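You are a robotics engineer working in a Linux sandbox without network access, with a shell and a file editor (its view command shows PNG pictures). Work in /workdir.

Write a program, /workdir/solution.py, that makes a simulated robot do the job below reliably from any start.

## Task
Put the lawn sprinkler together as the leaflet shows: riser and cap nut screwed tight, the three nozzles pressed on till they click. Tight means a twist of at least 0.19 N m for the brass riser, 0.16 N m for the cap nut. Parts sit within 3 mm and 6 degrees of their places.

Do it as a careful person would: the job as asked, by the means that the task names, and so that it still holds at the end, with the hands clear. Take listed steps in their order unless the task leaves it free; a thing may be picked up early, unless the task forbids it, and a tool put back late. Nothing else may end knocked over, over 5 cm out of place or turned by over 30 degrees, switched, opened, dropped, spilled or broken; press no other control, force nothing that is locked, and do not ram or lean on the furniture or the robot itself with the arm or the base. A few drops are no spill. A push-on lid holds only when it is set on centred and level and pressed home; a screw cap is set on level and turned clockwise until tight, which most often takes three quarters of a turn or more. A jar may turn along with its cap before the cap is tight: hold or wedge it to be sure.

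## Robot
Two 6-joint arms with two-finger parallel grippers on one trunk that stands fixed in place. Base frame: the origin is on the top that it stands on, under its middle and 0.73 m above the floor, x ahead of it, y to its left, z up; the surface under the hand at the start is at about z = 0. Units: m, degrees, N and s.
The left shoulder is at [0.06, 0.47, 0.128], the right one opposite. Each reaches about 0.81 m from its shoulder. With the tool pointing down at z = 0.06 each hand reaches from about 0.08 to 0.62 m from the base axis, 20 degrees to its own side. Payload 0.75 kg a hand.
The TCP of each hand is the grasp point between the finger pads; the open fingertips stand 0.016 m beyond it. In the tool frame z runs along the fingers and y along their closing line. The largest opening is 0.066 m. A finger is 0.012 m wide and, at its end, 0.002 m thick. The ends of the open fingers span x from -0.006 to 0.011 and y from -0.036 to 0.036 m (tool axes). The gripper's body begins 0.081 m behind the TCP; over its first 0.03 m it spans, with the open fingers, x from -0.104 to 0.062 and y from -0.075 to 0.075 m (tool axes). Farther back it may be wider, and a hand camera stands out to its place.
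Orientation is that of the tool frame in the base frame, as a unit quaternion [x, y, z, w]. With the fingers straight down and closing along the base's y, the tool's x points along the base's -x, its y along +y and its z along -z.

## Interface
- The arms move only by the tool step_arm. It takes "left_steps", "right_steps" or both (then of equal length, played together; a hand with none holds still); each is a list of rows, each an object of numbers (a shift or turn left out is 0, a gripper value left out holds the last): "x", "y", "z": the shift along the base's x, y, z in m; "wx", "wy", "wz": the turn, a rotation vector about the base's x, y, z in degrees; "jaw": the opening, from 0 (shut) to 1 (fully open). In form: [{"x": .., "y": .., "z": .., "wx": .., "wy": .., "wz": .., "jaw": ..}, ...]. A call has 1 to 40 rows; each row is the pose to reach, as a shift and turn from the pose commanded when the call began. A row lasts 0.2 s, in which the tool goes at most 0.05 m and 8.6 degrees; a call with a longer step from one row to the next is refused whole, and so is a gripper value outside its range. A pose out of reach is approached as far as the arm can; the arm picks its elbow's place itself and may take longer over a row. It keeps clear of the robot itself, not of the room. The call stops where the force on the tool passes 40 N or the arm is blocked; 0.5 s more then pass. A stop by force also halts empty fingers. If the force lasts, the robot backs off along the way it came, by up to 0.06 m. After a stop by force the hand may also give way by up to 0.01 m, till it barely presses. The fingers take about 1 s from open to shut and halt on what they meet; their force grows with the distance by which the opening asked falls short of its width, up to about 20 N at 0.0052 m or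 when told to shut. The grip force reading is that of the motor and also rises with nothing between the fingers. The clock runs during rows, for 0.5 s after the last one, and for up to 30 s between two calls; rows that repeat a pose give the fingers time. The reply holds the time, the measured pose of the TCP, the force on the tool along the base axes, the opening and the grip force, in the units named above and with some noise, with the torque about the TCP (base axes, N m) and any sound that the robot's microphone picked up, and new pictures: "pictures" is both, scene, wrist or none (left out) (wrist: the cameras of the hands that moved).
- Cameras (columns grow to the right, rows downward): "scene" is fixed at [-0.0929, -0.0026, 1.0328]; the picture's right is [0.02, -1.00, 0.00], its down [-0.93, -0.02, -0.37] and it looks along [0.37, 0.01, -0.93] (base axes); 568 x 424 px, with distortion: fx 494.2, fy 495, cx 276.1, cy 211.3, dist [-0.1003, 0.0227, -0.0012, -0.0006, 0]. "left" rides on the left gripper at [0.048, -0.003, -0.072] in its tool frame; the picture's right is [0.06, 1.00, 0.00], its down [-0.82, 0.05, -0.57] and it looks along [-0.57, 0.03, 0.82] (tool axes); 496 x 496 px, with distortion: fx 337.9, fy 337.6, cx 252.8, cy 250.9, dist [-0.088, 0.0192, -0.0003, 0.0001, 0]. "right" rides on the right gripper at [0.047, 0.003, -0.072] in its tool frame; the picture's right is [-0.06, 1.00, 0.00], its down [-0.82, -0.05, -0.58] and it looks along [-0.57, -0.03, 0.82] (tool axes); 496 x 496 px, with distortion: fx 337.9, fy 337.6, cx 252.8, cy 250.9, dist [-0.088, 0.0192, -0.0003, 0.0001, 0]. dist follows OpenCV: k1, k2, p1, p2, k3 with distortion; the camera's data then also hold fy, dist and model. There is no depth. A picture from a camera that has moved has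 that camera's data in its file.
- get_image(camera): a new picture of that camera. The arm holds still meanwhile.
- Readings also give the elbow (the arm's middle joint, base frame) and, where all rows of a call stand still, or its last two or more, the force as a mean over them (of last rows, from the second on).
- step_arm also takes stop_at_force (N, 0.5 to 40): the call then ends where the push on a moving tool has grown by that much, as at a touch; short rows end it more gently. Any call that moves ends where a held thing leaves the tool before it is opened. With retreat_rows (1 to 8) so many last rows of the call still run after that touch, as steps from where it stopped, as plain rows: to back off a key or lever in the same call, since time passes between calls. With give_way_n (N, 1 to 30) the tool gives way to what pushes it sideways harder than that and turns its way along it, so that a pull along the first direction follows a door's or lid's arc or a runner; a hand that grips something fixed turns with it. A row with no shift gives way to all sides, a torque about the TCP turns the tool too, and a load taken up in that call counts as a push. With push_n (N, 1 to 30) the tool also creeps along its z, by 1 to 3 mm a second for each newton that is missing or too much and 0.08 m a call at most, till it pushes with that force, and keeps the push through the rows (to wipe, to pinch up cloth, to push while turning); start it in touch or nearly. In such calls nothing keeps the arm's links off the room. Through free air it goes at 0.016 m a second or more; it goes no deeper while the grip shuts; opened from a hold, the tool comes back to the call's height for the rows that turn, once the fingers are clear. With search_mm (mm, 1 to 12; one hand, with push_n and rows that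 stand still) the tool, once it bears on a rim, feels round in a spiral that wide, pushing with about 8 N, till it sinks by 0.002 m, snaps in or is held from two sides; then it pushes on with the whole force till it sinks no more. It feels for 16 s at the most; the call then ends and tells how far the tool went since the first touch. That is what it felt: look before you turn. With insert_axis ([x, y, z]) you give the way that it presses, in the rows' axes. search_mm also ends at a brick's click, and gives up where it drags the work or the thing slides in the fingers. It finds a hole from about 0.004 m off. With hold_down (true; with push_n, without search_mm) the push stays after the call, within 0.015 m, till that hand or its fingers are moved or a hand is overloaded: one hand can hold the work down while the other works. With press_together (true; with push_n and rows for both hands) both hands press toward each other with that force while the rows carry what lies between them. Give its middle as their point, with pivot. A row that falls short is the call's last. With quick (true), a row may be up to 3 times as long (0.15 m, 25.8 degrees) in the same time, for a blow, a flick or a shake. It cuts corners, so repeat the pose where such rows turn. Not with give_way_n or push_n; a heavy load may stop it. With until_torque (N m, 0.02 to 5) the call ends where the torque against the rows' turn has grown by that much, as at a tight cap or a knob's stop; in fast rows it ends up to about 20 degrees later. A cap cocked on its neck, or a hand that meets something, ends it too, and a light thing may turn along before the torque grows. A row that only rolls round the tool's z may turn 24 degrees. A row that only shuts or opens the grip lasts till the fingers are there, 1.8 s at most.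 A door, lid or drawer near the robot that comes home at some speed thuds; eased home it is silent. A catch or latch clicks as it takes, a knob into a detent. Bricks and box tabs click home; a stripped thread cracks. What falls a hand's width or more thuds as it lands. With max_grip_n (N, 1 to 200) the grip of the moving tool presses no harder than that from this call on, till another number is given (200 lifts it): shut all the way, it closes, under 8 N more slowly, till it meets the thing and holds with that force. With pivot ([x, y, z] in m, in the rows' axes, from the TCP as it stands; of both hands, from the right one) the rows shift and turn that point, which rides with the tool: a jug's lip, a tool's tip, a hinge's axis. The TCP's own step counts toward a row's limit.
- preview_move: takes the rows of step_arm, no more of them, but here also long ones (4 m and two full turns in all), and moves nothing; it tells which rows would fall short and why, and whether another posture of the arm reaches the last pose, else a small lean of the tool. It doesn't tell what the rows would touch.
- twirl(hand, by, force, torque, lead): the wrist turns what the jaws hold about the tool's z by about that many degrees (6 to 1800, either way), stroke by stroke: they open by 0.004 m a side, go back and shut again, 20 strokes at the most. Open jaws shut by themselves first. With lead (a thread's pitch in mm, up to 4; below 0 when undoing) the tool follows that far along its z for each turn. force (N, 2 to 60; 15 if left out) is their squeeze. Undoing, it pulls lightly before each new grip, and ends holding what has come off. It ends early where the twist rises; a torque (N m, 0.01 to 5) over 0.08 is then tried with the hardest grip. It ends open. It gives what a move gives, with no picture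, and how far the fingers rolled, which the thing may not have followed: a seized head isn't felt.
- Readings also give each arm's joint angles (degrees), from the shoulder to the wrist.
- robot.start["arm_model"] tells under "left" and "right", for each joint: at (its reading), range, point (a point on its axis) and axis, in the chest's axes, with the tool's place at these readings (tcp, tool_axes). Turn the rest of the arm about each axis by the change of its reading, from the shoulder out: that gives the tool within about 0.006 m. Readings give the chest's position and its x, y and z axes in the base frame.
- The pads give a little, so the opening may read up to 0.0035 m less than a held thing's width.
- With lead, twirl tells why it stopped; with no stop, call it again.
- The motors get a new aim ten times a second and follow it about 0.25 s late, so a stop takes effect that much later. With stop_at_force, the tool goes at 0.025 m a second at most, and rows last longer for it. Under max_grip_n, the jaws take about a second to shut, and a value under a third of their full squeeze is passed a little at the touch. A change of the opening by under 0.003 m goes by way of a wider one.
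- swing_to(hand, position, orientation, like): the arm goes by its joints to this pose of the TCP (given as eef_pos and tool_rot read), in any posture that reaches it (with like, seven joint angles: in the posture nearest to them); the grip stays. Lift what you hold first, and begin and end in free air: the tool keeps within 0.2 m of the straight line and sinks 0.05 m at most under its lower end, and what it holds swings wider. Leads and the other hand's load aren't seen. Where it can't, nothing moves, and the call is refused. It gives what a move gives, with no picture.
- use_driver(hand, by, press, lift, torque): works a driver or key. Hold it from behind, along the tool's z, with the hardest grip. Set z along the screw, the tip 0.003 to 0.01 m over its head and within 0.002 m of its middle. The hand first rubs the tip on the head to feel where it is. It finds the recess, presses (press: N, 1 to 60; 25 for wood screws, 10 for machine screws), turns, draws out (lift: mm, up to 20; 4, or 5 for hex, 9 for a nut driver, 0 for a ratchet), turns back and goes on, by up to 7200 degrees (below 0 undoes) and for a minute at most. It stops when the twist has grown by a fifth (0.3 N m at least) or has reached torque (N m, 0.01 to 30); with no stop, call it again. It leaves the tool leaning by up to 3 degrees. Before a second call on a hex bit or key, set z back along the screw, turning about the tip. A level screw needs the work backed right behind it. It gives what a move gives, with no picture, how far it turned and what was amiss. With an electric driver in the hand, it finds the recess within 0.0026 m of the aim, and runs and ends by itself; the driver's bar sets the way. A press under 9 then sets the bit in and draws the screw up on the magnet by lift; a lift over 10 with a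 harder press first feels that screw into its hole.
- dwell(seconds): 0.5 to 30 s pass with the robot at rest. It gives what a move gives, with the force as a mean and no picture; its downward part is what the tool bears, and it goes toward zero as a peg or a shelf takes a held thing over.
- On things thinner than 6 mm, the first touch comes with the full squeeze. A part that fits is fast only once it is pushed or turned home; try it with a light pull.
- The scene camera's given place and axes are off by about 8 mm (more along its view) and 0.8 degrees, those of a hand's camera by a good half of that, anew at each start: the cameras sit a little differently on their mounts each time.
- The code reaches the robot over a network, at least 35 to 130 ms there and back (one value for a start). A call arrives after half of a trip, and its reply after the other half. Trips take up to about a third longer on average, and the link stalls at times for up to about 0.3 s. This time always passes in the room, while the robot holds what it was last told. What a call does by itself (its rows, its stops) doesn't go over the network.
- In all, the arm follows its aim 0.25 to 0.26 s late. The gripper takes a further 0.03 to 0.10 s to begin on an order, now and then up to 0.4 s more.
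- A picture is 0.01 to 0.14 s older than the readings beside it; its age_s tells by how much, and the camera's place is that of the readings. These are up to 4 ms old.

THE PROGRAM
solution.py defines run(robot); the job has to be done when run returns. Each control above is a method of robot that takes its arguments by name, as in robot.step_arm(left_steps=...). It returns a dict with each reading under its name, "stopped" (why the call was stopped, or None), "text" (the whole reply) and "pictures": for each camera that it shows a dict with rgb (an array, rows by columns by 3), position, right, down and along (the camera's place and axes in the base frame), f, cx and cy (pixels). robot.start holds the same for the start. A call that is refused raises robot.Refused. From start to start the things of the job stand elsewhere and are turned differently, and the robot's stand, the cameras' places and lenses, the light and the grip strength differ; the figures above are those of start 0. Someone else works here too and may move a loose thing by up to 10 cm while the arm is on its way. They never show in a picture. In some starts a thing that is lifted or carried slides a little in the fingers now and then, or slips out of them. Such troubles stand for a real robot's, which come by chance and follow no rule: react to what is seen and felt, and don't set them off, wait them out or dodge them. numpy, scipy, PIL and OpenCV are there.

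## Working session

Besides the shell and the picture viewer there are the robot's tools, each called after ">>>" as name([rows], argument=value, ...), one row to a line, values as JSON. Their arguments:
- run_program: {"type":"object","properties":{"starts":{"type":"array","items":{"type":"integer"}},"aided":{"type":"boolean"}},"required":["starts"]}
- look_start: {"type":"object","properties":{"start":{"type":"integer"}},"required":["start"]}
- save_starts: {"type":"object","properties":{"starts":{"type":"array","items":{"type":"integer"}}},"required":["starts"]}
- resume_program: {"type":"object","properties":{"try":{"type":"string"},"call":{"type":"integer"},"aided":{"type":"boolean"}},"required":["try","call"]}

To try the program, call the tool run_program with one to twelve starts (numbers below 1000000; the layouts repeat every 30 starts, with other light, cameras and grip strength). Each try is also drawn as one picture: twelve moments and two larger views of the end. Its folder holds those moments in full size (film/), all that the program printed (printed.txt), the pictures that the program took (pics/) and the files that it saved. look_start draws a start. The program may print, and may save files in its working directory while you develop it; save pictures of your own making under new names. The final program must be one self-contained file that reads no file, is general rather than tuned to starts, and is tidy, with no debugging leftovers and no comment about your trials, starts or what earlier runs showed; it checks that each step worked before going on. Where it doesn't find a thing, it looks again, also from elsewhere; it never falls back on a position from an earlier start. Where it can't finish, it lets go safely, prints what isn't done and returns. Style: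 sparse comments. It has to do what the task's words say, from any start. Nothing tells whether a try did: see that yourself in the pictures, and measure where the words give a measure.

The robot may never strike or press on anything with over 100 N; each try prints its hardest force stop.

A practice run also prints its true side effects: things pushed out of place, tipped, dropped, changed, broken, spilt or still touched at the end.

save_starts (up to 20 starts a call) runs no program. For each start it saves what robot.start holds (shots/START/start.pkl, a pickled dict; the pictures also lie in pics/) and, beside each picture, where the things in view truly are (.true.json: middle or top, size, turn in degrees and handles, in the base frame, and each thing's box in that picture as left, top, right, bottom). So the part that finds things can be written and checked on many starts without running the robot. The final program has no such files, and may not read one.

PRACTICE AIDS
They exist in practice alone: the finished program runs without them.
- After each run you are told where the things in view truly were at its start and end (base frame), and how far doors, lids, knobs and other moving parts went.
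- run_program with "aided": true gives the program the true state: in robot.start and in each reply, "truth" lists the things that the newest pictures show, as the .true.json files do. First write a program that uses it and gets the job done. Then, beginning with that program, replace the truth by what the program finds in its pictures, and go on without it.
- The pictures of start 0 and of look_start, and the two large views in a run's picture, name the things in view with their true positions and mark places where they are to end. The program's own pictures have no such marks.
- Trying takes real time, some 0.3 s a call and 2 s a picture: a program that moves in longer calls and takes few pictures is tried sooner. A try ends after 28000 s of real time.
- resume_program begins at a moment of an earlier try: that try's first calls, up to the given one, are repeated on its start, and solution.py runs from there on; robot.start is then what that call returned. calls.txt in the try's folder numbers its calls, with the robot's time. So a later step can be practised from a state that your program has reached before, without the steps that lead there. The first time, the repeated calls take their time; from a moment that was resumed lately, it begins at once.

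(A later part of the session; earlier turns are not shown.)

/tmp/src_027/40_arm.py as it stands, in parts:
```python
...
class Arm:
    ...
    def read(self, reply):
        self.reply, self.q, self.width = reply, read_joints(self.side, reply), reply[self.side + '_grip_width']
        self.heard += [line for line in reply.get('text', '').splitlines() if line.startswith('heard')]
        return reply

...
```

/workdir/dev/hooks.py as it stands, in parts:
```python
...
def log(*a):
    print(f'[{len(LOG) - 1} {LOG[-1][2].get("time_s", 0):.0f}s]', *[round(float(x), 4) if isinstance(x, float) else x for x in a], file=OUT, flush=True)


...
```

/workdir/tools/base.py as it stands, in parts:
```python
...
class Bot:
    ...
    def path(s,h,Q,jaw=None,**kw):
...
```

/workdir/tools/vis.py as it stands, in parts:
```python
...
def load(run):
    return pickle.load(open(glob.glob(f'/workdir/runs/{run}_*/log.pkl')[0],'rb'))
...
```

```bash
cd /workdir && sed -n '/^\[571 /,/^\[596 /p' runs/027_start375/out.txt | cut -c1-200; echo; sed -n '/^\[732 /,/^\[748 /p' runs/027_start375/out.txt | cut -c1-200; echo;  sed -n '/^\[768 /,/^\[792 /p' runs/027_start374/out.txt | cut -c1-200; cat /tmp/calls.py
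```

```text
[571 865s] held nozzle share 0.77 pos [328.22  62.71 136.03] tilt 0.4 moved [-0.    0.07 -0.3   0.07 -0.   -0.  ] TRUE [0.326, 0.064] 0.136 t1 y-168
[571 865s] spigot spigot share 0.61 pos [327.14  61.05  85.97] tilt 0.1 moved [-0.46  0.21 -0.02 -0.02 -0.07 -0.  ] 
[572 866s]    step left 4.6 side [-1.14  1.77] turn [-0.01  0.01  0.39] F [0.3, -0.5, 4.5]
[573 867s]    step left 2.0 side [-0.71  1.47] turn [-0.02 -0.03  0.37] F [-0.6, -1.4, 4.7]
[574 868s]    step left -0.6 side [-0.22  0.67] turn [-0.06 -0.1   0.37] F [2.0, -1.7, 4.8]
[575 868s] held nozzle share 0.82 pos [326.67  60.56 124.24] tilt 0.3 moved [-0.03  0.05 -0.    0.16  0.15  0.  ] TRUE [0.324, 0.062] 0.124 t0 y-168
[575 868s] spigot spigot share 0.62 pos [327.29  61.4   86.02] tilt 0.0 moved [ 0.13  0.31  0.02 -0.03 -0.01  0.  ] 
[576 869s]    step left 26.7 side [ 0.01 -0.02] turn [-0.02 -0.31 -0.02] F [0.9, -2.5, 4.7]
[577 870s]    step left 23.4 side [-0.72  0.11] turn [ 0.02 -0.23 -0.03] F [0.4, -0.5, 4.6]
[578 871s]    step left 20.7 side [-0.2   0.24] turn [-0.01 -0.3  -0.02] F [0.7, -1.4, 3.5]
[579 872s]    step left 17.4 side [-0.03  0.13] turn [-0.01 -0.26 -0.04] F [-0.2, -2.6, 5.4]
[580 872s]    step left 14.1 side [0.05 0.01] turn [-0.02 -0.29 -0.  ] F [1.4, -1.2, 3.7]
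[581 873s]    step left 10.4 side [-0.5  -0.19] turn [-0.09 -0.01 -0.06] F [1.2, -1.9, 3.7]
[582 874s]    step left 3.3 side [-0.51 -0.5 ] turn [-0.11  0.09 -0.09] F [-0.5, -0.6, 4.1]
[583 875s]    step left -2.1 side [-0.27  0.16] turn [-0.08 -0.05 -0.13] F [0.9, -1.2, 3.8]
[584 876s] held nozzle share 0.88 pos [327.19  61.15  90.26] tilt 0.3 moved [ 0.03  0.1  -0.04  0.21 -0.02  0.  ] TRUE [0.324, 0.062] 0.09 t0 y-168
[584 876s] SEAT nozzle [-0.1  -0.25 -8.45] inside 2.5 tilt 0.3316
[593 883s] SETBACK nozzle the nozzle did not click
[599 891s] foot foot share 0.84 pos [365.69 130.14  11.58] tilt 0.0 moved [-0.52 -0.77 -1.01 -0.03  0.01  0.  ] TRUE [0.383, 0.131] 0.012 t0 y-91
[599 891s] rotor rotor share 0.52 pos [366.05 129.97  85.16] tilt 0.1 moved [ 0.36 -0.17  0.18  0.06 -0.   31.97] TRUE [0.36, 0.147] 0.085 t0 y50
[599 891s] perch nozzle share 0.41 pos [433.02 173.18  96.63] tilt 0.1 moved [-0.16  0.08 -1.05 -0.01 -0.06 -0.  ] TRUE [0.293, 0.169] 0.098 t0 y96
[599 891s] coloured 0.0
[599 891s] perch nozzle share 0.22 pos [369.2   50.    98.59] tilt 0.0 moved [ 0.05 -0.21  0.91  0.01  0.01  0.  ] TRUE [0.301, 0.018] 0.005 t112 y120
[599 891s] coloured 0.0
[605 906s] examined nozzle share 1.87 pos [299.15   7.    23.18] tilt 109.0 moved  TRUE [0.301, 0.018] 0.005 t112 y120
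[605 906s] plan nozzle 6.5784 shift right 0.0 squeeze 0.0
[608 922s] loose nozzle share 0.82 pos [ 370.9  -201.46    9.9 ] tilt 0.5 moved [-0.22  0.62  0.36  0.04 -0.01 -0.  ] TRUE [0.371, -0.2] 0.012 t0 y48
[609 923s]    step left 14.9 side [0.46 0.8 ] turn [ 0.11 -0.21  0.25] F [1.9, 1.7, 4.4]
[610 924s]    step left 5.0 side [0.2  0.48] turn [0.12 0.3  0.3 ] F [1.5, 1.3, 4.7]
[611 925s]    step left 0.6 side [0.39 0.35] turn [0.12 0.05 0.29] F [-0.7, -1.3, 3.6]
[611 925s] at grasp [ 0.06  0.53 -0.62  0.05  0.12  0.29]
[613 926s] gripped 0.0163 33.3
[615 928s] held nozzle share 0.87 pos [ 371.04 -202.26   39.65] tilt 0.4 moved [-0.27 -1.07  0.07 -0.57  0.44  0.  ] TRUE [0.371, -0.201] 0.042 t0 y47
[615 928s] rest 2.3603 [0.19 0.01 0.02] 0.0 0.7596
[617 934s] held nozzle share 0.92 pos [187.97  11.77  28.59] tilt 1.0 moved [-0.2  -0.07  0.55 -0.01 -0.07  0.  ] TRUE [0.187, 0.011] 0.026 t1 y15
[618 935s]    step left 7.6 side [ 0.63 -0.58] turn [-0.19 -0.14 -0.  ] F [0.0, 1.3, 4.3]
[619 935s]    step left 2.6 side [-0.22 -0.48] turn [-0.14 -0.07  0.04] F [0.2, 1.5, 4.3]
[620 936s]    step left 0.6 side [ 0.28 -0.54] turn [-0.14 -0.07  0.04] F [0.7, 2.3, 5.0]
[621 937s]    step left 5.5 side [0.12 0.23] turn [-0.13 -0.1   0.09] F [0.1, 2.3, 5.1]
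[622 938s]    step left 3.4 side [-0.31  0.07] turn [-0.17 -0.05  0.05] F [0.5, 3.1, 10.2]
[623 939s]    step left 3.3 side [-1.87  0.23] turn [-0.1   0.34  0.09] F [0.6, 4.8, 13.8]
[630 950s] examined nozzle share 1.81 pos [191.65  11.08   0.99] tilt 0.0 moved  TRUE [0.19, 0.011] 0.0 t0 y15
[630 950s] plan nozzle 2.0498 direct left 0.0 squeeze 0.0
[633 961s] loose nozzle share 0.87 pos [192.45  10.67   0.27] tilt 0.1 moved [ 0.79 -0.41 -0.73 -0.01 -0.09  0.  ] TRUE [0.19, 0.011] 0.0 t0 y15
[634 962s]    step left 13.0 side [ 0.54 -0.84] turn [-0.43  0.05  0.08] F [1.5, -0.9, 4.2]
[635 963s]    step left 5.4 side [ 0.31 -0.5 ] turn [-0.34  0.13  0.05] F [0.6, -1.2, 3.5]
[636 964s]    step left 1.8 side [ 0.44 -0.33] turn [-0.33 -0.02  0.05] F [0.3, 1.7, 3.6]
[637 964s]    step left -1.0 side [ 0.51 -0.63] turn [-0.33 -0.16  0.03] F [-1.0, 4.7, 3.9]
[637 964s] at grasp [-0.47 -0.66  1.01 -0.25  0.28  0.03]
[639 966s] gripped 0.0166 33.4
[641 968s] held nozzle share 0.82 pos [192.37  11.54  30.65] tilt 0.4 moved [ 0.56  0.95  0.06  0.06 -0.29 -0.  ] TRUE [0.19, 0.012] 0.031 t0 y15
[643 971s] held nozzle share 0.72 pos [371.23  50.11 132.48] tilt 2.6 moved [ 0.6  -0.96 -3.18  2.14  1.38 -0.01] TRUE [0.368, 0.052] 0.135 t1 y12
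[643 971s] spigot spigot share 0.65 pos [369.56  51.64  84.99] tilt 0.0 moved [ 0.41  1.42  0.01 -0.02 -0.    0.  ] 
[644 972s]    step left 2.7 side [0.32 2.68] turn [ 0.24 -0.01  0.31] F [11.8, -17.2, 2.9]
[645 973s]    step left 2.3 side [-0.85  1.05] turn [0.37 0.46 0.38] F [10.4, -15.8, 2.6]
[646 974s]    step left -0.9 side [0.21 0.84] turn [0.38 0.31 0.35] F [11.5, -17.2, 2.4]
[647 975s] held nozzle share 0.78 pos [368.27  52.1  125.27] tilt 2.0 moved [-0.53  0.83  2.15 -1.34 -0.89  0.  ] TRUE [0.365, 0.054] 0.125 t3 y12
[647 975s] spigot spigot share 0.66 pos [369.73  51.49  84.94] tilt 0.0 moved [ 0.1   1.25 -0.04 -0.03 -0.02 -0.  ] 
[648 976s]    step left 30.3 side [0.66 0.02] turn [ 0.41 -0.28 -0.16] F [-10.2, 12.6, -3.8]
[649 976s]    step left 27.3 side [-0.87 -0.18] turn [ 0.45  0.02 -0.19] F [0.6, -2.0, 3.4]
[650 977s]    step left 24.1 side [-0.83 -0.03] turn [ 0.45  0.   -0.2 ] F [1.2, -1.6, 4.3]
[651 978s]    step left 21.1 side [-0.65 -0.39] turn [ 0.46 -0.03 -0.23] F [2.3, -2.2, 5.0]
[652 979s]    step left 15.8 side [0.19 0.58] turn [ 0.45 -0.18 -0.24] F [3.5, -5.3, 4.1]
[653 980s]    step left 13.3 side [-0.4   1.04] turn [ 0.47 -0.01 -0.19] F [2.0, -3.1, 4.6]
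[654 980s]    step left 10.2 side [-0.8   0.99] turn [ 0.49  0.17 -0.21] F [3.8, -4.2, 6.3]
[655 981s]    step left 6.7 side [-1.21  0.19] turn [ 0.49  0.37 -0.32] F [2.8, -5.3, 9.9]
[656 982s]    text: heard: snap
[656 982s]    step left 2.9 side [-1.44 -0.16] turn [ 0.52  0.54 -0.36] F [-0.5, 0.1, 7.8]
[657 983s]    step left 2.7 side [-1.65 -0.36] turn [ 0.45  0.6  -0.36] F [3.7, -4.9, 13.1]
[658 984s] held nozzle share 0.82 pos [371.33  50.23  93.82] tilt 1.1 moved [ 0.11 -0.2  -0.36 -0.28 -0.2   0.  ] TRUE [0.368, 0.052] 0.094 t1 y12
[658 984s] SEAT nozzle [ 1.6  -1.26 -3.83] inside 2.5 tilt 1.1073
[660 986s] held nozzle share 0.86 pos [371.28  50.15  94.59] tilt 0.6 moved [-0.05 -0.04 -0.04  0.46  0.31 -0.  ] TRUE [0.368, 0.052] 0.095 t1 y12
[660 986s] rotor turned 33.9925
[664 990s] perch nozzle share 0.73 pos [371.57  51.12  96.55] tilt 0.6 moved [ 0.3   0.79 -1.13 -0.57  0.19 -0.01] TRUE [0.368, 0.053] 0.098 t4 y12
[664 990s] coloured 0.9597487
[664 990s] CHECKPOINT 7
[664 990s] plan nozzle inf shift left 110.0 squeeze 0.0
[666 1002s] loose nozzle share 0.90 pos [299.27   7.69  22.86] tilt 110.4 moved [ 0.12  0.69 -0.32 -1.28  0.41 -0.35] TRUE [0.301, 0.018] 0.005 t112 y120
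[667 1003s]    step left 16.7 side [0.49 0.48] turn [-0.23 -0.3   0.14] F [1.3, -0.7, 4.0]
[668 1003s]    step left 5.4 side [0.28 0.5 ] turn [-0.12  0.2   0.55] F [0.5, -1.4, 3.4]
[669 1004s]    step left 0.2 side [ 0.62 -0.41] turn [ 0.12 -0.17  0.32] F [-3.4, 5.4, 3.2]
[669 1004s] at grasp [-0.07 -0.74 -0.16 -0.09 -0.18  0.32]
[671 1006s] gripped 0.0166 32.8
[673 1008s] held nozzle share 0.90 pos [300.34   7.53  53.86] tilt 109.7 moved [ 0.08  1.5   0.64  0.63 -0.4  -0.33] TRUE [0.302, 0.018] 0.036 t111 y122
[673 1008s] rest 14.5607 [0.17 0.1  0.02] 10.0 99.2739
[675 1016s] held nozzle share 0.80 pos [169.38 105.76  42.42] tilt 98.9 moved [-0.05 -0.12 -0.09  0.3  -0.01  0.07] TRUE [0.166, 0.095] 0.028 t99 y-18
[676 1017s]    step left 8.6 side [0.2  0.18] turn [0.05 0.04 0.27] F [-0.5, -0.4, 3.2]
[677 1018s]    step left 2.0 side [0.04 0.17] turn [ 0.03 -0.17  0.22] F [-0.4, -1.2, 4.6]
[678 1018s]    step left -0.6 side [-0.29  0.07] turn [-0.   -0.16  0.26] F [0.0, -1.6, 4.2]
[679 1019s]    step left 4.3 side [ 0.19 -0.19] turn [-0.03 -0.14  0.19] F [-0.9, 0.4, 3.7]
[680 1020s]    step left 0.0 side [-0.05 -0.27] turn [-0.08 -0.11  0.14] F [0.6, -1.8, 4.2]
[687 1032s] examined nozzle share 1.69 pos [169.48 109.9    8.05] tilt 92.2 moved  TRUE [0.167, 0.098] -0.003 t90 y-1
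[687 1032s] plan nozzle inf shift left 50.0 squeeze 0.0
[689 1043s] loose nozzle share 0.79 pos [169.8  110.7    7.21] tilt 91.0 moved [ 0.33  0.8  -0.84 -1.21 -0.01  0.56] TRUE [0.167, 0.098] -0.003 t90 y-1
[690 1044s]    step left 15.8 side [-1.05  0.84] turn [ 0.4  -0.25 -0.05] F [3.3, -17.3, -4.2]
[691 1045s]    step left 5.6 side [0.99 0.64] turn [ 0.12  0.3  -0.37] F [2.6, -16.1, -4.9]
[692 1046s]    step left 1.1 side [0.43 1.1 ] turn [ 0.11  0.58 -0.44] F [2.0, -15.8, -2.2]
[693 1046s]    step left 1.1 side [0.37 1.09] turn [ 0.03  0.83 -0.43] F [2.4, -15.5, 1.1]
[694 1047s]    step left 1.9 side [ 1.29 -0.5 ] turn [-0.03  0.49 -0.74] F [-4.3, 12.3, 1.7]
[695 1048s]    step left 1.5 side [ 0.8  -0.51] turn [-0.1   0.13 -0.91] F [-2.8, 12.2, 1.4]
[696 1049s]    step left 1.3 side [ 0.21 -0.68] turn [-0.15  0.13 -1.  ] F [-2.0, 12.5, 5.3]
[697 1049s]    step left 1.3 side [ 0.18 -0.68] turn [-0.19 -0.24 -0.85] F [-1.8, 11.4, 3.7]
[698 1050s]    step left 1.3 side [ 0.2 -0.6] turn [-0.15 -0.28 -0.81] F [0.6, -1.7, 8.2]
[699 1051s]    step left 1.3 side [ 0.2 -0.6] turn [-0.15 -0.28 -0.81] F [0.2, -1.4, 7.7]
[700 1052s]    step left 1.3 side [ 0.18 -0.69] turn [-0.16 -0.28 -0.82] F [2.4, -10.9, 10.5]
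[701 1052s]    step left 1.2 side [ 0.22 -0.69] turn [-0.26 -0.29 -0.79] F [3.1, -13.6, 11.5]
[701 1052s] at grasp [-0.63  0.44 -1.23 -0.34  0.19 -0.79]
[703 1054s] gripped 0.0166 32.7
[705 1056s] held nozzle share 0.91 pos [169.44 109.9   33.64] tilt 89.7 moved [ 0.52 -0.16 -0.29 -1.37 -0.01  0.94] TRUE [0.167, 0.098] 0.024 t91 y-2
[705 1056s] rest 5.3013 [0.17 0.04 0.02] 30.0 18.2951
[707 1062s] held nozzle share 0.94 pos [168.75  43.62  35.34] tilt 17.3 moved [ 0.15 -0.31  0.03 -0.66 -0.13  0.01] TRUE [0.166, 0.042] 0.033 t20 y75
[708 1063s]    step left 7.7 side [1.56 0.13] turn [-0.1  -0.45 -0.09] F [-0.5, 0.6, 3.7]
[709 1064s]    step left 1.9 side [-0.64 -0.18] turn [-0.16  0.11 -0.08] F [-0.4, -0.6, 3.8]
[710 1064s]    step left 0.4 side [-0.78 -0.02] turn [-0.15  0.16 -0.06] F [-0.6, -1.9, 5.6]
[711 1065s]    step left 4.9 side [ 0.33 -0.25] turn [-0.15  0.15 -0.08] F [-0.2, -1.1, 3.6]
[712 1066s]    step left 1.4 side [-0.49 -0.68] turn [-0.05  0.3   0.55] F [-1.0, -1.3, 4.3]
[713 1067s]    step left -0.1 side [-0.35 -0.81] turn [0.02 0.17 0.35] F [-0.2, 5.0, 6.3]
[720 1079s] examined nozzle share 1.77 pos [168.54  47.29  -0.44] tilt 0.0 moved  TRUE [0.166, 0.048] 0.0 t0 y73
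[720 1079s] plan nozzle 2.0087 direct left 0.0 squeeze 0.0
[722 1084s] loose nozzle share 0.87 pos [169.08  47.29  -0.78] tilt 0.1 moved [ 0.55  0.   -0.34 -0.05 -0.03  0.  ] TRUE [0.166, 0.048] 0.0 t0 y73
[723 1085s]    step left 16.0 side [-1.07 -0.42] turn [ 0.01 -0.25 -0.14] F [1.0, -0.5, 3.7]
[724 1086s]    step left 6.5 side [0.51 0.27] turn [ 0.08 -0.01 -0.03] F [-0.3, -0.9, 4.9]
[725 1086s]    step left 1.8 side [-0.15  0.34] turn [ 0.09 -0.02  0.08] F [0.0, -1.0, 4.2]
[726 1087s]    step left -0.8 side [0.79 0.42] turn [0.11 0.09 0.12] F [-0.2, -1.0, 5.3]
[726 1087s] at grasp [ 0.6  -0.66  0.8   0.12 -0.09  0.12]
[728 1089s] gripped 0.0163 32.9
[730 1091s] held nozzle share 0.83 pos [169.44  47.86  28.56] tilt 0.9 moved [-0.24 -0.23 -0.61  0.77  0.5   0.  ] TRUE [0.167, 0.049] 0.03 t0 y73
[732 1095s] held nozzle share 0.82 pos [433.5  176.63 137.21] tilt 0.2 moved [-0.   -0.03  0.05  0.12  0.03  0.  ] TRUE [0.43, 0.179] 0.137 t1 y101
[732 1095s] spigot spigot share 0.63 pos [432.5  175.02  84.94] tilt 0.1 moved [ 0.68 -0.14 -0.04 -0.05  0.04  0.  ] 
[733 1096s]    step left 3.7 side [0.11 0.12] turn [-0.08  0.02  0.24] F [1.5, -0.6, 3.7]
[734 1097s]    step left -0.4 side [-0.06  0.08] turn [-0.04  0.1   0.21] F [2.1, -1.3, 4.5]
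[735 1098s] held nozzle share 0.80 pos [432.33 174.93 123.59] tilt 0.3 moved [-0.08  0.01  0.18 -0.23  0.02 -0.  ] TRUE [0.429, 0.177] 0.123 t1 y101
[735 1098s] spigot spigot share 0.73 pos [432.75 174.99  85.  ] tilt 0.0 moved [ 0.65  0.23  0.02 -0.02  0.02  0.  ] 
[736 1099s]    step left 25.4 side [0.13 0.38] turn [ 0.13 -0.48  0.23] F [-2.4, 2.8, 1.9]
[737 1100s]    step left 21.7 side [ 0.02 -0.54] turn [ 0.16 -0.26  0.2 ] F [2.2, -2.0, 4.4]
[738 1100s]    step left 19.7 side [-0.64 -0.66] turn [ 0.13 -0.04  0.2 ] F [0.5, -0.7, 3.9]
[739 1101s]    step left 16.7 side [-0.09 -0.28] turn [ 0.14 -0.15  0.15] F [-1.6, 1.1, 2.3]
[740 1102s]    step left 11.8 side [ 0.13 -0.07] turn [ 0.14 -0.03  0.15] F [2.4, -1.4, 4.3]
[741 1103s]    step left 6.7 side [ 0.44 -0.32] turn [ 0.14 -0.04  0.13] F [0.1, -0.7, 3.8]
[742 1103s]    step left 1.5 side [ 0.38 -0.27] turn [ 0.15 -0.16  0.11] F [0.4, -1.0, 3.3]
[743 1104s]    step left -0.8 side [-0.06 -0.2 ] turn [ 0.14 -0.07  0.11] F [1.2, -1.2, 4.2]
[744 1105s] held nozzle share 0.80 pos [432.81 175.04  90.37] tilt 0.2 moved [ 0.06 -0.07 -0.16  0.07 -0.02  0.  ] TRUE [0.43, 0.177] 0.09 t1 y101
[744 1105s] SEAT nozzle [ 0.07  0.05 -7.33] inside 2.5 tilt 0.1705
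[753 1112s] SETBACK nozzle the nozzle did not click
[759 1120s] foot foot share 0.86 pos [366.03 129.94  11.47] tilt 0.0 moved [ 0.33 -0.2  -0.11 -0.02  0.01 -0.  ] TRUE [0.383, 0.131] 0.012 t0 y-91
[759 1120s] rotor rotor share 0.52 pos [366.51 129.45  85.  ] tilt 0.0 moved [ 0.48 -0.49  0.13 -0.05  0.01 21.91] TRUE [0.354, 0.144] 0.085 t0 y73
[759 1120s] perch nozzle share 0.31 pos [415.17 192.84  97.6 ] tilt 0.1 moved [ 3.49 -2.79  0.02  0.05  0.04 -3.  ] TRUE [0.493, 0.215] 0.012 t0 y96
[759 1120s] coloured 0.2603891
[787 1171s] examined nozzle share 1.67 pos [495.61 213.97  12.26] tilt 0.0 moved  TRUE [0.493, 0.215] 0.012 t0 y96
[787 1171s] plan nozzle 8.1005 direct left 20.0 squeeze 0.0
[789 1177s] loose nozzle share 0.84 pos [496.57 214.86  12.15] tilt 0.1 moved [ 0.95  0.89 -0.1   0.01  0.05  0.  ] TRUE [0.493, 0.215] 0.012 t0 y96
[790 1178s]    step left 16.5 side [-0.14  1.77] turn [-0.11 -0.05  0.37] F [-9.2, 6.2, 0.9]
[791 1179s]    step left 6.4 side [-0.21 -0.03] turn [-0.15 -0.26  0.29] F [-8.5, 6.1, 2.5]
[792 1179s]    step left 1.4 side [-0.43 -0.19] turn [-0.3  -0.07  0.53] F [-5.2, 3.6, 2.8]
[793 1180s]    step left 0.6 side [-0.82 -0.5 ] turn [-0.27  0.08  0.46] F [-3.8, 2.3, 3.3]
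[794 1181s]    step left -0.4 side [-0.47 -0.43] turn [-0.23 -0.12  0.47] F [-4.7, 3.9, 1.7]
[794 1181s] at grasp [-0.75 -0.07  0.14 -0.26  0.02  0.47]
< truncated lines 158-183 >
...UE [0.43, 0.179] 0.137 t1 y101
[732 1095s] spigot spigot share 0.63 pos [432.5  175.02  84.94] tilt 0.1 moved [ 0.68 -0.14 -0.04 -0.05  0.04  0.  ] 
[733 1096s]    step left 3.7 side [0.11 0.12] turn [-0.08  0.02  0.24] F [1.5, -0.6, 3.7]
[734 1097s]    step left -0.4 side [-0.06  0.08] turn [-0.04  0.1   0.21] F [2.1, -1.3, 4.5]
[735 1098s] held nozzle share 0.80 pos [432.33 174.93 123.59] tilt 0.3 moved [-0.08  0.01  0.18 -0.23  0.02 -0.  ] TRUE [0.429, 0.177] 0.123 t1 y101
[735 1098s] spigot spigot share 0.73 pos [432.75 174.99  85.  ] tilt 0.0 moved [ 0.65  0.23  0.02 -0.02  0.02  0.  ] 
[736 1099s]    step left 25.4 side [0.13 0.38] turn [ 0.13 -0.48  0.23] F [-2.4, 2.8, 1.9]
[737 1100s]    step left 21.7 side [ 0.02 -0.54] turn [ 0.16 -0.26  0.2 ] F [2.2, -2.0, 4.4]
[738 1100s]    step left 19.7 side [-0.64 -0.66] turn [ 0.13 -0.04  0.2 ] F [0.5, -0.7, 3.9]
[739 1101s]    step left 16.7 side [-0.09 -0.28] turn [ 0.14 -0.15  0.15] F [-1.6, 1.1, 2.3]
[740 1102s]    step left 11.8 side [ 0.13 -0.07] turn [ 0.14 -0.03  0.15] F [2.4, -1.4, 4.3]
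[741 1103s]    step left 6.7 side [ 0.44 -0.32] turn [ 0.14 -0.04  0.13] F [0.1, -0.7, 3.8]
[742 1103s]    step left 1.5 side [ 0.38 -0.27] turn [ 0.15 -0.16  0.11] F [0.4, -1.0, 3.3]
[743 1104s]    step left -0.8 side [-0.06 -0.2 ] turn [ 0.14 -0.07  0.11] F [1.2, -1.2, 4.2]
[744 1105s] held nozzle share 0.80 pos [432.81 175.04  90.37] tilt 0.2 moved [ 0.06 -0.07 -0.16  0.07 -0.02  0.  ] TRUE [0.43, 0.177] 0.09 t1 y101
[744 1105s] SEAT nozzle [ 0.07  0.05 -7.33] inside 2.5 tilt 0.1705
[753 1112s] SETBACK nozzle the nozzle did not click
[759 1120s] foot foot share 0.86 pos [366.03 129.94  11.47] tilt 0.0 moved [ 0.33 -0.2  -0.11 -0.02  0.01 -0.  ] TRUE [0.383, 0.131] 0.012 t0 y-91
[759 1120s] rotor rotor share 0.52 pos [366.51 129.45  85.  ] tilt 0.0 moved [ 0.48 -0.49  0.13 -0.05  0.01 21.91] TRUE [0.354, 0.144] 0.085 t0 y73
[759 1120s] perch nozzle share 0.31 pos [415.17 192.84  97.6 ] tilt 0.1 moved [ 3.49 -2.79  0.02  0.05  0.04 -3.  ] TRUE [0.493, 0.215] 0.012 t0 y96
[759 1120s] coloured 0.2603891
[787 1171s] examined nozzle share 1.67 pos [495.61 213.97  12.26] tilt 0.0 moved  TRUE [0.493, 0.215] 0.012 t0 y96
[787 1171s] plan nozzle 8.1005 direct left 20.0 squeeze 0.0
[789 1177s] loose nozzle share 0.84 pos [496.57 214.86  12.15] tilt 0.1 moved [ 0.95  0.89 -0.1   0.01  0.05  0.  ] TRUE [0.493, 0.215] 0.012 t0 y96
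[790 1178s]    step left 16.5 side [-0.14  1.77] turn [-0.11 -0.05  0.37] F [-9.2, 6.2, 0.9]
[791 1179s]    step left 6.4 side [-0.21 -0.03] turn [-0.15 -0.26  0.29] F [-8.5, 6.1, 2.5]
[792 1179s]    step left 1.4 side [-0.43 -0.19] turn [-0.3  -0.07  0.53] F [-5.2, 3.6, 2.8]
[793 1180s]    step left 0.6 side [-0.82 -0.5 ] turn [-0.27  0.08  0.46] F [-3.8, 2.3, 3.3]
[794 1181s]    step left -0.4 side [-0.47 -0.43] turn [-0.23 -0.12  0.47] F [-4.7, 3.9, 1.7]
[794 1181s] at grasp [-0.75 -0.07  0.14 -0.26  0.02  0.47]
[796 1183s] gripped 0.0163 32.8
[798 1185s] held nozzle share 0.76 pos [494.92 212.73  43.23] tilt 5.3 moved [ 0.77  0.23 -0.01  1.43  4.69 -0.02] TRUE [0.492, 0.214] 0.043 t0 y95
[800 1188s] held nozzle share 0.86 pos [412.59 196.14 139.3 ] tilt 2.3 moved [ 0.13 -0.08  0.26 -1.23 -1.21 -0.01] TRUE [0.409, 0.199] 0.138 t6 y66
[800 1188s] spigot spigot share 0.59 pos [411.32 196.31  84.92] tilt 0.0 moved [-0.36  0.68  0.05 -0.05 -0.    0.  ] 
[801 1189s]    step left 3.7 side [0.75 0.2 ] turn [ 0.14 -0.29  0.37] F [-8.2, 5.3, -1.9]
[802 1190s]    step left 0.0 side [-0.98  0.  ] turn [0.14 0.15 0.25] F [-0.4, -0.2, 3.9]
[803 1191s] held nozzle share 0.94 pos [411.78 195.94 123.64] tilt 0.5 moved [-0.23  0.19  0.24 -0.25 -0.34 -0.  ] TRUE [0.408, 0.198] 0.123 t4 y66
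[803 1191s] spigot spigot share 0.67 pos [411.41 196.41  84.91] tilt 0.1 moved [ 0.29  0.39  0.03 -0.09 -0.02  0.  ] 
[804 1192s]    step left 26.9 side [-0.55  0.22] turn [ 0.14 -0.17  0.01] F [0.1, 1.0, 3.4]
[805 1192s]    step left 23.4 side [-0.01  0.01] turn [ 0.1  -0.09 -0.04] F [1.3, -0.3, 4.5]
[806 1193s]    step left 19.0 side [-0.02 -0.25] turn [ 0.07 -0.1  -0.12] F [0.2, -1.0, 5.1]
[807 1194s]    step left 15.6 side [-0.57 -0.12] turn [ 0.06 -0.05 -0.15] F [0.9, -1.2, 4.8]
[808 1195s]    step left 12.4 side [-0.83 -0.32] turn [ 0.01  0.2  -0.2 ] F [0.2, 0.6, 4.3]
[809 1196s]    step left 9.4 side [-1.38 -0.45] turn [ 0.03  0.32 -0.3 ] F [1.9, 0.2, 7.3]
[810 1196s]    step left 7.9 side [-2.23 -0.38] turn [-0.04  0.78 -0.27] F [0.6, 0.1, 10.0]
[811 1197s]    step left 6.6 side [-3.23 -0.43] turn [ 0.01  1.14 -0.39] F [0.9, -0.2, 11.6]
[812 1198s] held nozzle share 0.82 pos [414.33 194.68  96.52] tilt 1.5 moved [ 0.03  0.03  0.15 -0.37 -0.36 -0.  ] TRUE [0.411, 0.197] 0.095 t4 y66
[812 1198s] SEAT nozzle [ 2.92 -1.74 -1.09] inside 2.5 tilt 1.5138
[813 1199s]    text: heard: snap
[815 1200s] held nozzle share 0.82 pos [414.8  193.98  96.1 ] tilt 2.6 moved [ 0.06  0.    0.14 -0.43 -0.49 -0.  ] TRUE [0.411, 0.196] 0.095 t5 y66
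[815 1200s] rotor turned 52.7044
[819 1204s] perch nozzle share 0.70 pos [414.36 193.06  99.05] tilt 0.4 moved [-0.14 -0.52  1.47  0.24 -0.26 -0.  ] TRUE [0.411, 0.195] 0.098 t5 y66
[819 1204s] coloured 0.98493737
[819 1204s] CHECKPOINT 8

[768 1213s] held nozzle share 0.82 pos [451.13 135.46 145.46] tilt 0.8 moved [-0.26  0.36  0.31  0.19 -0.09  0.  ] TRUE [0.449, 0.133] 0.145 t1 y124
[768 1213s] spigot spigot share 0.68 pos [447.06 132.92  85.94] tilt 0.0 moved [ 0.14 -0.37  0.04  0.01  0.01 -0.  ] 
[769 1214s]    step left 6.1 side [0.87 3.56] turn [-0.6  -0.02  0.88] F [16.7, -14.5, 3.0]
[770 1215s]    step left 0.4 side [0.24 1.6 ] turn [0.18 0.27 0.33] F [14.7, -13.8, 3.6]
[771 1215s] held nozzle share 0.82 pos [445.68 132.1  125.57] tilt 0.1 moved [-0.08  0.16  0.19  0.25  0.02 -0.  ] TRUE [0.444, 0.129] 0.125 t0 y124
[771 1215s] spigot spigot share 0.61 pos [446.74 133.05  85.91] tilt 0.1 moved [-0.19  0.13  0.    0.04  0.03 -0.  ] 
[772 1216s]    step left 24.5 side [1.59 0.84] turn [ 0.04 -0.1   0.05] F [15.2, -15.4, 2.4]
[773 1217s]    step left 18.7 side [1.48 0.26] turn [ 0.05  0.05 -0.  ] F [14.6, -13.5, 2.5]
[774 1218s]    step left 16.5 side [-0.01  0.52] turn [ 0.14  0.56 -0.17] F [12.3, -10.6, 2.1]
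[775 1219s]    step left 11.5 side [-0.38  0.01] turn [ 0.32  0.44 -0.28] F [1.6, -1.0, 5.0]
[776 1220s]    step left 9.3 side [-0.63  0.21] turn [ 0.33  0.41 -0.27] F [2.3, -1.5, 5.7]
[777 1221s]    step left 2.3 side [0.01 0.28] turn [ 0.43  0.41 -0.37] F [7.5, -6.7, 10.6]
[778 1222s]    step left 2.1 side [-0.2   0.51] turn [ 0.42  0.46 -0.28] F [-4.3, 6.3, 5.0]
[779 1222s]    step left 2.4 side [-1.16  1.16] turn [-0.04  0.74 -0.22] F [-3.8, 3.8, 6.3]
[780 1223s] held nozzle share 0.78 pos [446.73 131.17  94.99] tilt 0.4 moved [-0.04  0.04  0.13  0.09  0.49 -0.  ] TRUE [0.445, 0.128] 0.094 t1 y124
[780 1223s] SEAT nozzle [-0.02 -1.88 -3.62] inside 2.5 tilt 0.4029
[789 1231s] SETBACK nozzle the nozzle did not click
[795 1240s] foot foot share 0.89 pos [367.25 131.8   11.5 ] tilt 0.0 moved [ 0.32 -0.47 -1.01 -0.02  0.01 -0.  ] TRUE [0.384, 0.13] 0.012 t0 y-91
[795 1240s] rotor rotor share 0.45 pos [367.48 131.37  84.95] tilt 0.2 moved [ 0.23 -0.43  0.05  0.06  0.17 16.01] TRUE [0.377, 0.123] 0.085 t0 y-86
[795 1240s] perch nozzle share 0.36 pos [445.27 150.13 106.56] tilt 0.1 moved [ 1.21 -4.03  8.97 -0.06  0.01 -3.  ] TRUE [0.475, 0.049] 0.007 t112 y-126
[795 1240s] coloured 0.0
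[812 1274s] examined nozzle share 1.88 pos [486.71  45.37  24.2 ] tilt 110.8 moved  TRUE [0.475, 0.049] 0.007 t112 y-126
[812 1274s] plan nozzle inf shift left 100.0 squeeze 0.0
[815 1288s] loose nozzle share 0.89 pos [487.49  45.78  23.36] tilt 109.9 moved [ 0.77  0.41 -0.84  0.37  0.83  0.57] TRUE [0.475, 0.049] 0.007 t112 y-126
[816 1289s]    step left 12.7 side [ 1.47 -2.28] turn [-0.46  0.25  0.1 ] F [-3.1, 4.0, 2.9]
[817 1290s]    step left 3.6 side [3.07 0.78] turn [-0.44 -0.45  0.36] F [-14.1, 14.0, 0.2]
[818 1290s]    step left 0.5 side [0.11 0.58] turn [-0.49 -0.09  0.46] F [-13.7, 13.4, -0.1]
[818 1290s] at grasp [ 0.56  0.28 -0.43 -0.4   0.29  0.46]
[820 1292s] gripped 0.0166 32.1
[822 1294s] held nozzle share 0.81 pos [489.22  46.83  51.7 ] tilt 110.1 moved [-1.7   0.79 -0.31  0.34  0.03 -0.68] TRUE [0.477, 0.051] 0.035 t112 y-126
[822 1294s] rest 15.4576 [0.39 0.3  0.03] 0.0 99.7917
[824 1302s] held nozzle share 0.86 pos [385.84 303.21  59.55] tilt 100.0 moved [-0.14  0.28 -0.04  0.09 -0.09 -0.18] TRUE [0.391, 0.311] 0.044 t102 y155
[825 1303s]    step left 10.9 side [-0.12 -0.21] turn [0.04 0.21 0.08] F [2.3, 0.4, 5.4]
[826 1304s]    step left 1.9 side [ 0.5  -0.13] turn [-0.04  0.14  0.17] F [1.6, -0.2, 4.2]
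[827 1304s]    step left -1.9 side [0.09 0.44] turn [-0.04 -0.05  0.29] F [-0.6, 0.3, 3.4]
[828 1305s]    step left 1.8 side [-0.37  0.41] turn [-0.05  0.33  0.28] F [1.5, -0.8, 4.3]
[829 1306s]    step left 1.0 side [-0.01  0.47] turn [-0.02  0.23  0.14] F [-4.1, 1.7, 8.4]
[830 1307s]    step left 0.3 side [-0.82  0.23] turn [-0.04  0.23  0.08] F [-3.8, 1.5, 12.2]
[837 1318s] examined nozzle share 1.91 pos [387.77 305.24  24.6 ] tilt 110.9 moved  TRUE [0.393, 0.313] 0.005 t112 y160
[837 1318s] plan nozzle inf shift left 50.0 squeeze 0.0
[839 1331s] loose nozzle share 0.89 pos [387.86 304.23  26.08] tilt 112.8 moved [ 0.1  -1.01  1.48 -1.83  0.7  -0.8 ] TRUE [0.393, 0.313] 0.005 t112 y160
[840 1332s]    step left 18.5 side [ 0.14 -0.06] turn [-0.27 -0.03  0.15] F [1.8, 1.6, 3.9]
[841 1333s]    step left 6.0 side [ 0.31 -0.25] turn [-0.25 -0.1   0.14] F [3.4, 0.4, 3.5]
[842 1334s]    step left 2.4 side [ 0.13 -0.65] turn [ 0.23  0.26 -0.24] F [1.0, 0.5, 3.7]
[843 1335s]    step left 0.1 side [ 0.32 -0.48] turn [ 0.16 -0.   -0.07] F [1.7, 1.3, 3.0]
[843 1335s] at grasp [ 0.27 -0.56  0.45  0.16 -0.01 -0.07]
[845 1336s] gripped 0.0166 31.7
[847 1339s] held nozzle share 0.65 pos [386.88 306.82  53.78] tilt 111.3 moved [ 1.06  2.96  0.07  1.66 -0.98  0.01] TRUE [0.391, 0.313] 0.033 t112 y160
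[847 1339s] rest 4.9962 [0.41 0.33 0.03] 35.0 12.93
[849 1345s] held nozzle share 0.70 pos [411.78 337.32  44.22] tilt 13.5 moved [ 0.08  0.11  0.06 -0.1  -0.09  0.01] TRUE [0.41, 0.337] 0.039 t14 y-176
[850 1346s]    step left 9.2 side [ 0.39 -0.69] turn [ 0.27 -0.07  0.37] F [1.5, -1.8, 4.4]
[851 1347s]    step left 3.1 side [ 0.46 -0.77] turn [ 0.17 -0.22  0.17] F [2.1, -0.6, 4.3]
[852 1348s]    step left -0.0 side [0.55 0.03] turn [ 0.11 -0.28  0.2 ] F [1.2, -1.1, 4.5]
[853 1348s]    step left 5.2 side [0.53 0.71] turn [ 0.02 -0.24  0.2 ] F [1.9, -1.0, 4.3]
[854 1349s]    step left 3.3 side [-0.11  0.58] turn [ 0.06 -0.04  0.31] F [3.3, -2.5, 10.1]
[855 1350s]    step left 3.2 side [-0.1   0.42] turn [-0.23  0.02  0.33] F [3.9, -4.2, 14.7]
[862 1362s] examined nozzle share 1.70 pos [412.02 336.21  12.24] tilt 0.0 moved  TRUE [0.412, 0.334] 0.012 t0 y-178
[862 1362s] plan nozzle 2.0044 direct left 0.0 squeeze 0.0
[864 1367s] loose nozzle share 0.80 pos [412.61 336.32  11.64] tilt 0.2 moved [ 0.59  0.11 -0.59 -0.1  -0.2   0.  ] TRUE [0.412, 0.334] 0.012 t0 y-178
[865 1368s]    step left 15.9 side [-0.38 -0.66] turn [0.1  0.11 0.22] F [0.7, -0.9, 4.5]
[866 1369s]    step left 5.8 side [ 0.36 -0.72] turn [0.12 0.14 0.18] F [1.4, 0.2, 4.4]
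[867 1369s]    step left 0.9 side [ 1.08 -0.81] turn [0.12 0.15 0.17] F [1.0, -0.8, 4.1]
[868 1370s]    step left -0.3 side [ 1.43 -0.69] turn [ 0.16 -0.27  0.15] F [-9.1, 3.4, 0.0]
[869 1371s]    step left -0.1 side [ 0.32 -0.39] turn [ 0.   -0.18  0.18] F [-8.4, 3.7, 0.5]
[869 1371s] at grasp [ 0.15 -0.48  0.13 -0.06 -0.17  0.18]
[871 1373s] gripped 0.0166 32.2
[873 1375s] held nozzle share 0.68 pos [412.79 336.34  42.61] tilt 0.3 moved [-1.18  0.81  0.45  0.14  0.73 -0.  ] TRUE [0.412, 0.334] 0.043 t0 y-178
[875 1379s] held nozzle share 0.75 pos [443.35 157.07 135.31] tilt 0.9 moved [-0.28  0.33  0.43  0.24  0.18  0.  ] TRUE [0.441, 0.154] 0.135 t1 y159
[875 1379s] spigot spigot share 0.75 pos [442.97 155.74  84.92] tilt 0.0 moved [-1.09  1.58  0.03  0.    0.03  2.5 ] 
[876 1380s]    step left 5.5 side [-0.57 -0.88] turn [-0.51  0.12  0.3 ] F [15.0, -12.6, 3.3]
[877 1380s]    step left 3.3 side [-0.68  0.74] turn [-0.53  0.2   0.53] F [14.1, -11.5, 3.7]
[878 1381s]    step left 2.2 side [-0.99  0.71] turn [-0.5   0.35  0.51] F [12.9, -11.1, 2.8]
[879 1382s]    step left 0.5 side [-0.4   0.26] turn [-0.54  0.26  0.5 ] F [13.6, -12.9, 2.3]
[880 1383s] held nozzle share 0.73 pos [443.04 155.33 124.87] tilt 0.9 moved [-0.07  0.06  0.39 -0.25 -0.32 -0.  ] TRUE [0.441, 0.153] 0.124 t1 y158
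[880 1383s] spigot spigot share 0.75 pos [442.89 155.61  84.86] tilt 0.0 moved [-0.64 -0.3  -0.03 -0.01  0.01  0.  ] 
[881 1384s]    step left 25.9 side [ 1.89 -0.66] turn [-0.55 -0.39  0.  ] F [-6.1, 5.5, -0.9]
[882 1385s]    step left 20.2 side [ 0.22 -0.44] turn [-0.49 -0.2  -0.06] F [1.5, -1.0, 4.7]
[883 1386s]    step left 16.0 side [-0.63 -0.13] turn [-0.45 -0.02 -0.06] F [2.8, -2.7, 4.1]
[884 1386s]    step left 13.3 side [-0.58 -1.02] turn [-0.62  0.02 -0.06] F [3.9, -2.2, 5.9]
[885 1387s]    step left 8.8 side [-0.59 -0.83] turn [ 0.06  0.21 -0.43] F [5.8, -4.0, 8.4]
[886 1388s]    step left 6.7 side [-1.48 -0.49] turn [ 0.16  0.49 -0.51] F [6.2, -4.0, 10.8]
[887 1389s]    step left 6.3 side [-1.94 -0.26] turn [ 0.15  0.65 -0.11] F [5.4, -2.3, 12.5]
[888 1390s] held nozzle share 0.78 pos [444.45 154.39  98.18] tilt 1.1 moved [-0.08  0.15  0.58 -0.33 -0.25 -0.  ] TRUE [0.442, 0.152] 0.097 t1 y158
[888 1390s] SEAT nozzle [ 1.56 -1.22  0.62] inside 2.5 tilt 1.1235
[889 1391s]    text: heard: snap
[891 1393s] held nozzle share 0.75 pos [444.39 153.89  95.83] tilt 1.7 moved [ 0.02  0.01  0.14 -0.24 -0.19 -0.  ] TRUE [0.442, 0.151] 0.095 t1 y158
[891 1393s] rotor turned 15.9832
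[896 1398s] perch nozzle share 0.63 pos [446.32 133.08  99.21] tilt 0.2 moved [-0.92 -0.08  1.61 -0.09 -0.17  0.  ] TRUE [0.444, 0.13] 0.099 t2 y142
[896 1398s] coloured 0.9361748
[896 1398s] CHECKPOINT 8
import pickle, sys, numpy as np
np.set_printoptions(precision=2, suppress=True, linewidth=220)
L = pickle.load(open(sys.argv[1] + '/log.pkl', 'rb'))
name = sys.argv[4] if len(sys.argv) > 4 else None
for i in range(int(sys.argv[2]), int(sys.argv[3]) + 1):
    n, kw, r = L[i]
    side = 'left' if kw and ('left_steps' in kw or kw.get('hand') == 'left') else 'right'
    rows = kw.get(side + '_steps') if kw else None
    last = rows[-1] if rows else {}
    tr = [t for t in r.get('truth') or [] if name and name in t['name']]
    print(i, n[:5], side[0], len(rows or []), 'cmd', np.array([last.get(k, 0) * (1e3 if len(k) == 1 else 1) for k in ('x', 'y', 'z', 'wx', 'wy', 'wz')]), 'jaw %.2f' % rows[0]['jaw'] if rows and 'jaw' in rows[0] else '',
          'pos', np.array(r[side + '_eef_pos']) * 1e3, 'w %.1f' % (r[side + '_grip_width'] * 1e3), 'F', r[side + '_ft_force'], 'T', r[side + '_ft_torque'], r['stopped'] or '', [l for l in r['text'].split('\n') if l.startswith('heard')] or '', [(t['centre'], t['tilt']) for t in tr] or '')
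```

```bash
cd /workdir && python3 - <<'E'
import pickle
L=pickle.load(open('runs/027_start375/log.pkl','rb'))
for i in (575,584):
    for t in L[i][2]['truth']:
        if t['name'] in('arm nozzle','three-arm rotor','sprinkler foot'): print(i,t)
E
```

```text
575 {'name': 'three-arm rotor', 'centre': [0.368, 0.146, 0.098], 'size': [0.154, 0.151, 0.025], 'yaw': 18.0, 'tilt': 0, 'foot_top_z': [0.085, 0.111]}
575 {'name': 'arm nozzle', 'centre': [0.371, -0.2, 0.024], 'size': [0.018, 0.018, 0.024], 'yaw': 48.0, 'tilt': 0, 'foot_top_z': [0.012, 0.036]}
575 {'name': 'arm nozzle', 'centre': [0.324, 0.062, 0.137], 'size': [0.018, 0.018, 0.024], 'yaw': -168.0, 'tilt': 0, 'foot_top_z': [0.124, 0.149]}
575 {'name': 'arm nozzle', 'centre': [0.323, 0.2, 0.11], 'size': [0.018, 0.018, 0.024], 'yaw': 64.0, 'tilt': 1, 'foot_top_z': [0.098, 0.123]}
575 {'name': 'sprinkler foot', 'centre': [0.383, 0.131, 0.034], 'size': [0.164, 0.202, 0.044], 'yaw': -91.0, 'tilt': 0, 'foot_top_z': [0.012, 0.056]}
584 {'name': 'three-arm rotor', 'centre': [0.363, 0.147, 0.098], 'size': [0.154, 0.151, 0.025], 'yaw': 38.0, 'tilt': 0, 'foot_top_z': [0.085, 0.111]}
584 {'name': 'arm nozzle', 'centre': [0.371, -0.2, 0.024], 'size': [0.018, 0.018, 0.024], 'yaw': 48.0, 'tilt': 0, 'foot_top_z': [0.012, 0.036]}
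584 {'name': 'arm nozzle', 'centre': [0.324, 0.062, 0.102], 'size': [0.018, 0.018, 0.024], 'yaw': -168.0, 'tilt': 0, 'foot_top_z': [0.09, 0.115]}
584 {'name': 'arm nozzle', 'centre': [0.302, 0.184, 0.11], 'size': [0.018, 0.018, 0.024], 'yaw': 83.0, 'tilt': 0, 'foot_top_z': [0.098, 0.123]}
584 {'name': 'sprinkler foot', 'centre': [0.383, 0.131, 0.034], 'size': [0.164, 0.202, 0.044], 'yaw': -91.0, 'tilt': 0, 'foot_top_z': [0.012, 0.056]}
```

```bash
cd /workdir && cat dev/bushdata.py | head -30; cat > dev/nozdata.py <<'E'
exec(open('/workdir/dev/offline.py').read())
import re
out=[]
for d in sorted(sum([glob.glob(f'/workdir/runs/{r}_start*') for r in sys.argv[1:]],[])):
    if not os.path.exists(d+'/notes.pkl'): continue
    L=pickle.load(open(d+'/log.pkl','rb')); V=pickle.load(open(d+'/notes.pkl','rb'))[1]
    txt=open(d+'/out.txt').read().split('\n')
    seats=[(int(re.match(r'\[(\d+)',l).group(1)),np.array(re.search(r'nozzle \[(.*?)\]',l).group(1).split(),float)) for l in txt if 'SEAT nozzle' in l]
    for call,off in seats:
        sp=[v for v in V if v['tag']=='spigot' and v['call']<call][-1]
        held=[v for v in V if v['tag']=='held' and v['call']==sp['call']][-1]
        side=sp['side']; c0=sp['call']
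        keep=lambda r:{k:v for k,v in r.items() if k.startswith(side) or k in('pictures','text','time_s')}
        prev=[v for v in V if v['tag']=='spigot' and c0-8<v['call']<c0]
        out.append(dict(run=d.split('/')[-1],call=call,c0=c0,off=off,sp=sp,held=held,side=side,replies=[keep(L[i][2]) for i in range(c0,call+1)],
                        prev=[(v,keep(L[v['call']][2])) for v in prev[-1:]], start={k:v for k,v in L[0][2].items() if k not in('pictures','truth')},
                        snap=any('snap' in L[i][2].get('text','') for i in range(c0,min(len(L),call+6)))))
    del L
pickle.dump(out,open('/tmp/noz.pkl','wb')); print(len(out))
E
python3 dev/nozdata.py 026 027
```

```text
exec(open('/workdir/dev/offline.py').read())
out=[]
for d in sorted(glob.glob('/workdir/runs/02[1-9]_start*')):
    try: L=pickle.load(open(d+'/log.pkl','rb'))
    except Exception as e: print(d,e); continue
    cal={}
    if os.path.exists(d+'/state_setup.pkl') and '021' in d:
        S=pickle.load(open(d+'/state_setup.pkl','rb')); cal={h:e[0] for h,e in zip(SHOULDER,S['arms'])}; centre=S['centre']
    elif os.path.exists(d+'/notes.pkl'):
        try: N,V=pickle.load(open(d+'/notes.pkl','rb'))
        except Exception: continue
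        for v in V:
            if v['tag']!='cal':
                cal[v['side']]=v['errors']
        centre=[v for v in V if v['tag']!='cal'][0]['fitted'][0][1][:3,3] if cal else None
    if not cal or 'truth' not in L[0][2]: print('skip',d); continue
    View.grids.clear(); arms={h:Arm(Fake(L[0][2]),h) for h in SHOULDER}
    for h in cal: arms[h].calibrate(cal[h])
    ring=np.array([rot(z=a)[:,0] for a in range(30,331,5)])*.105+centre
    greys={h:[] for h in SHOULDER}; items=[]; first=None
    for i,(n,kw,r) in enumerate(L[1:200],1):
        for c,p in (r.get('pictures') or {}).items():
            if c not in cal: continue
            a=arms[c]; a.q=read_joints(c,r); a.width=r[c+'_grip_width']; v=View(a,p)
            if i<25 and v.shows(ring).sum()>20: greys[c].append(sample(v.log,v.pixels(ring[v.shows(ring)])[None])[0])
            b=[t for t in r.get('truth') or [] if t['name']=='bearing bush']
            if not b or a.width<0.04: continue
            b=b[0]; P=np.array(b['centre'])
            if P[2]>0.035: continue
            if norm(P-v.eye)<0.55 and (P-v.eye)@v.camera[:3,2]>0.05 and v.shows(P+np.array([[0,0,0],[.015,0,0],[-.015,0,0],[0,.015,0],[0,-.015,0]])).all():
105
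```

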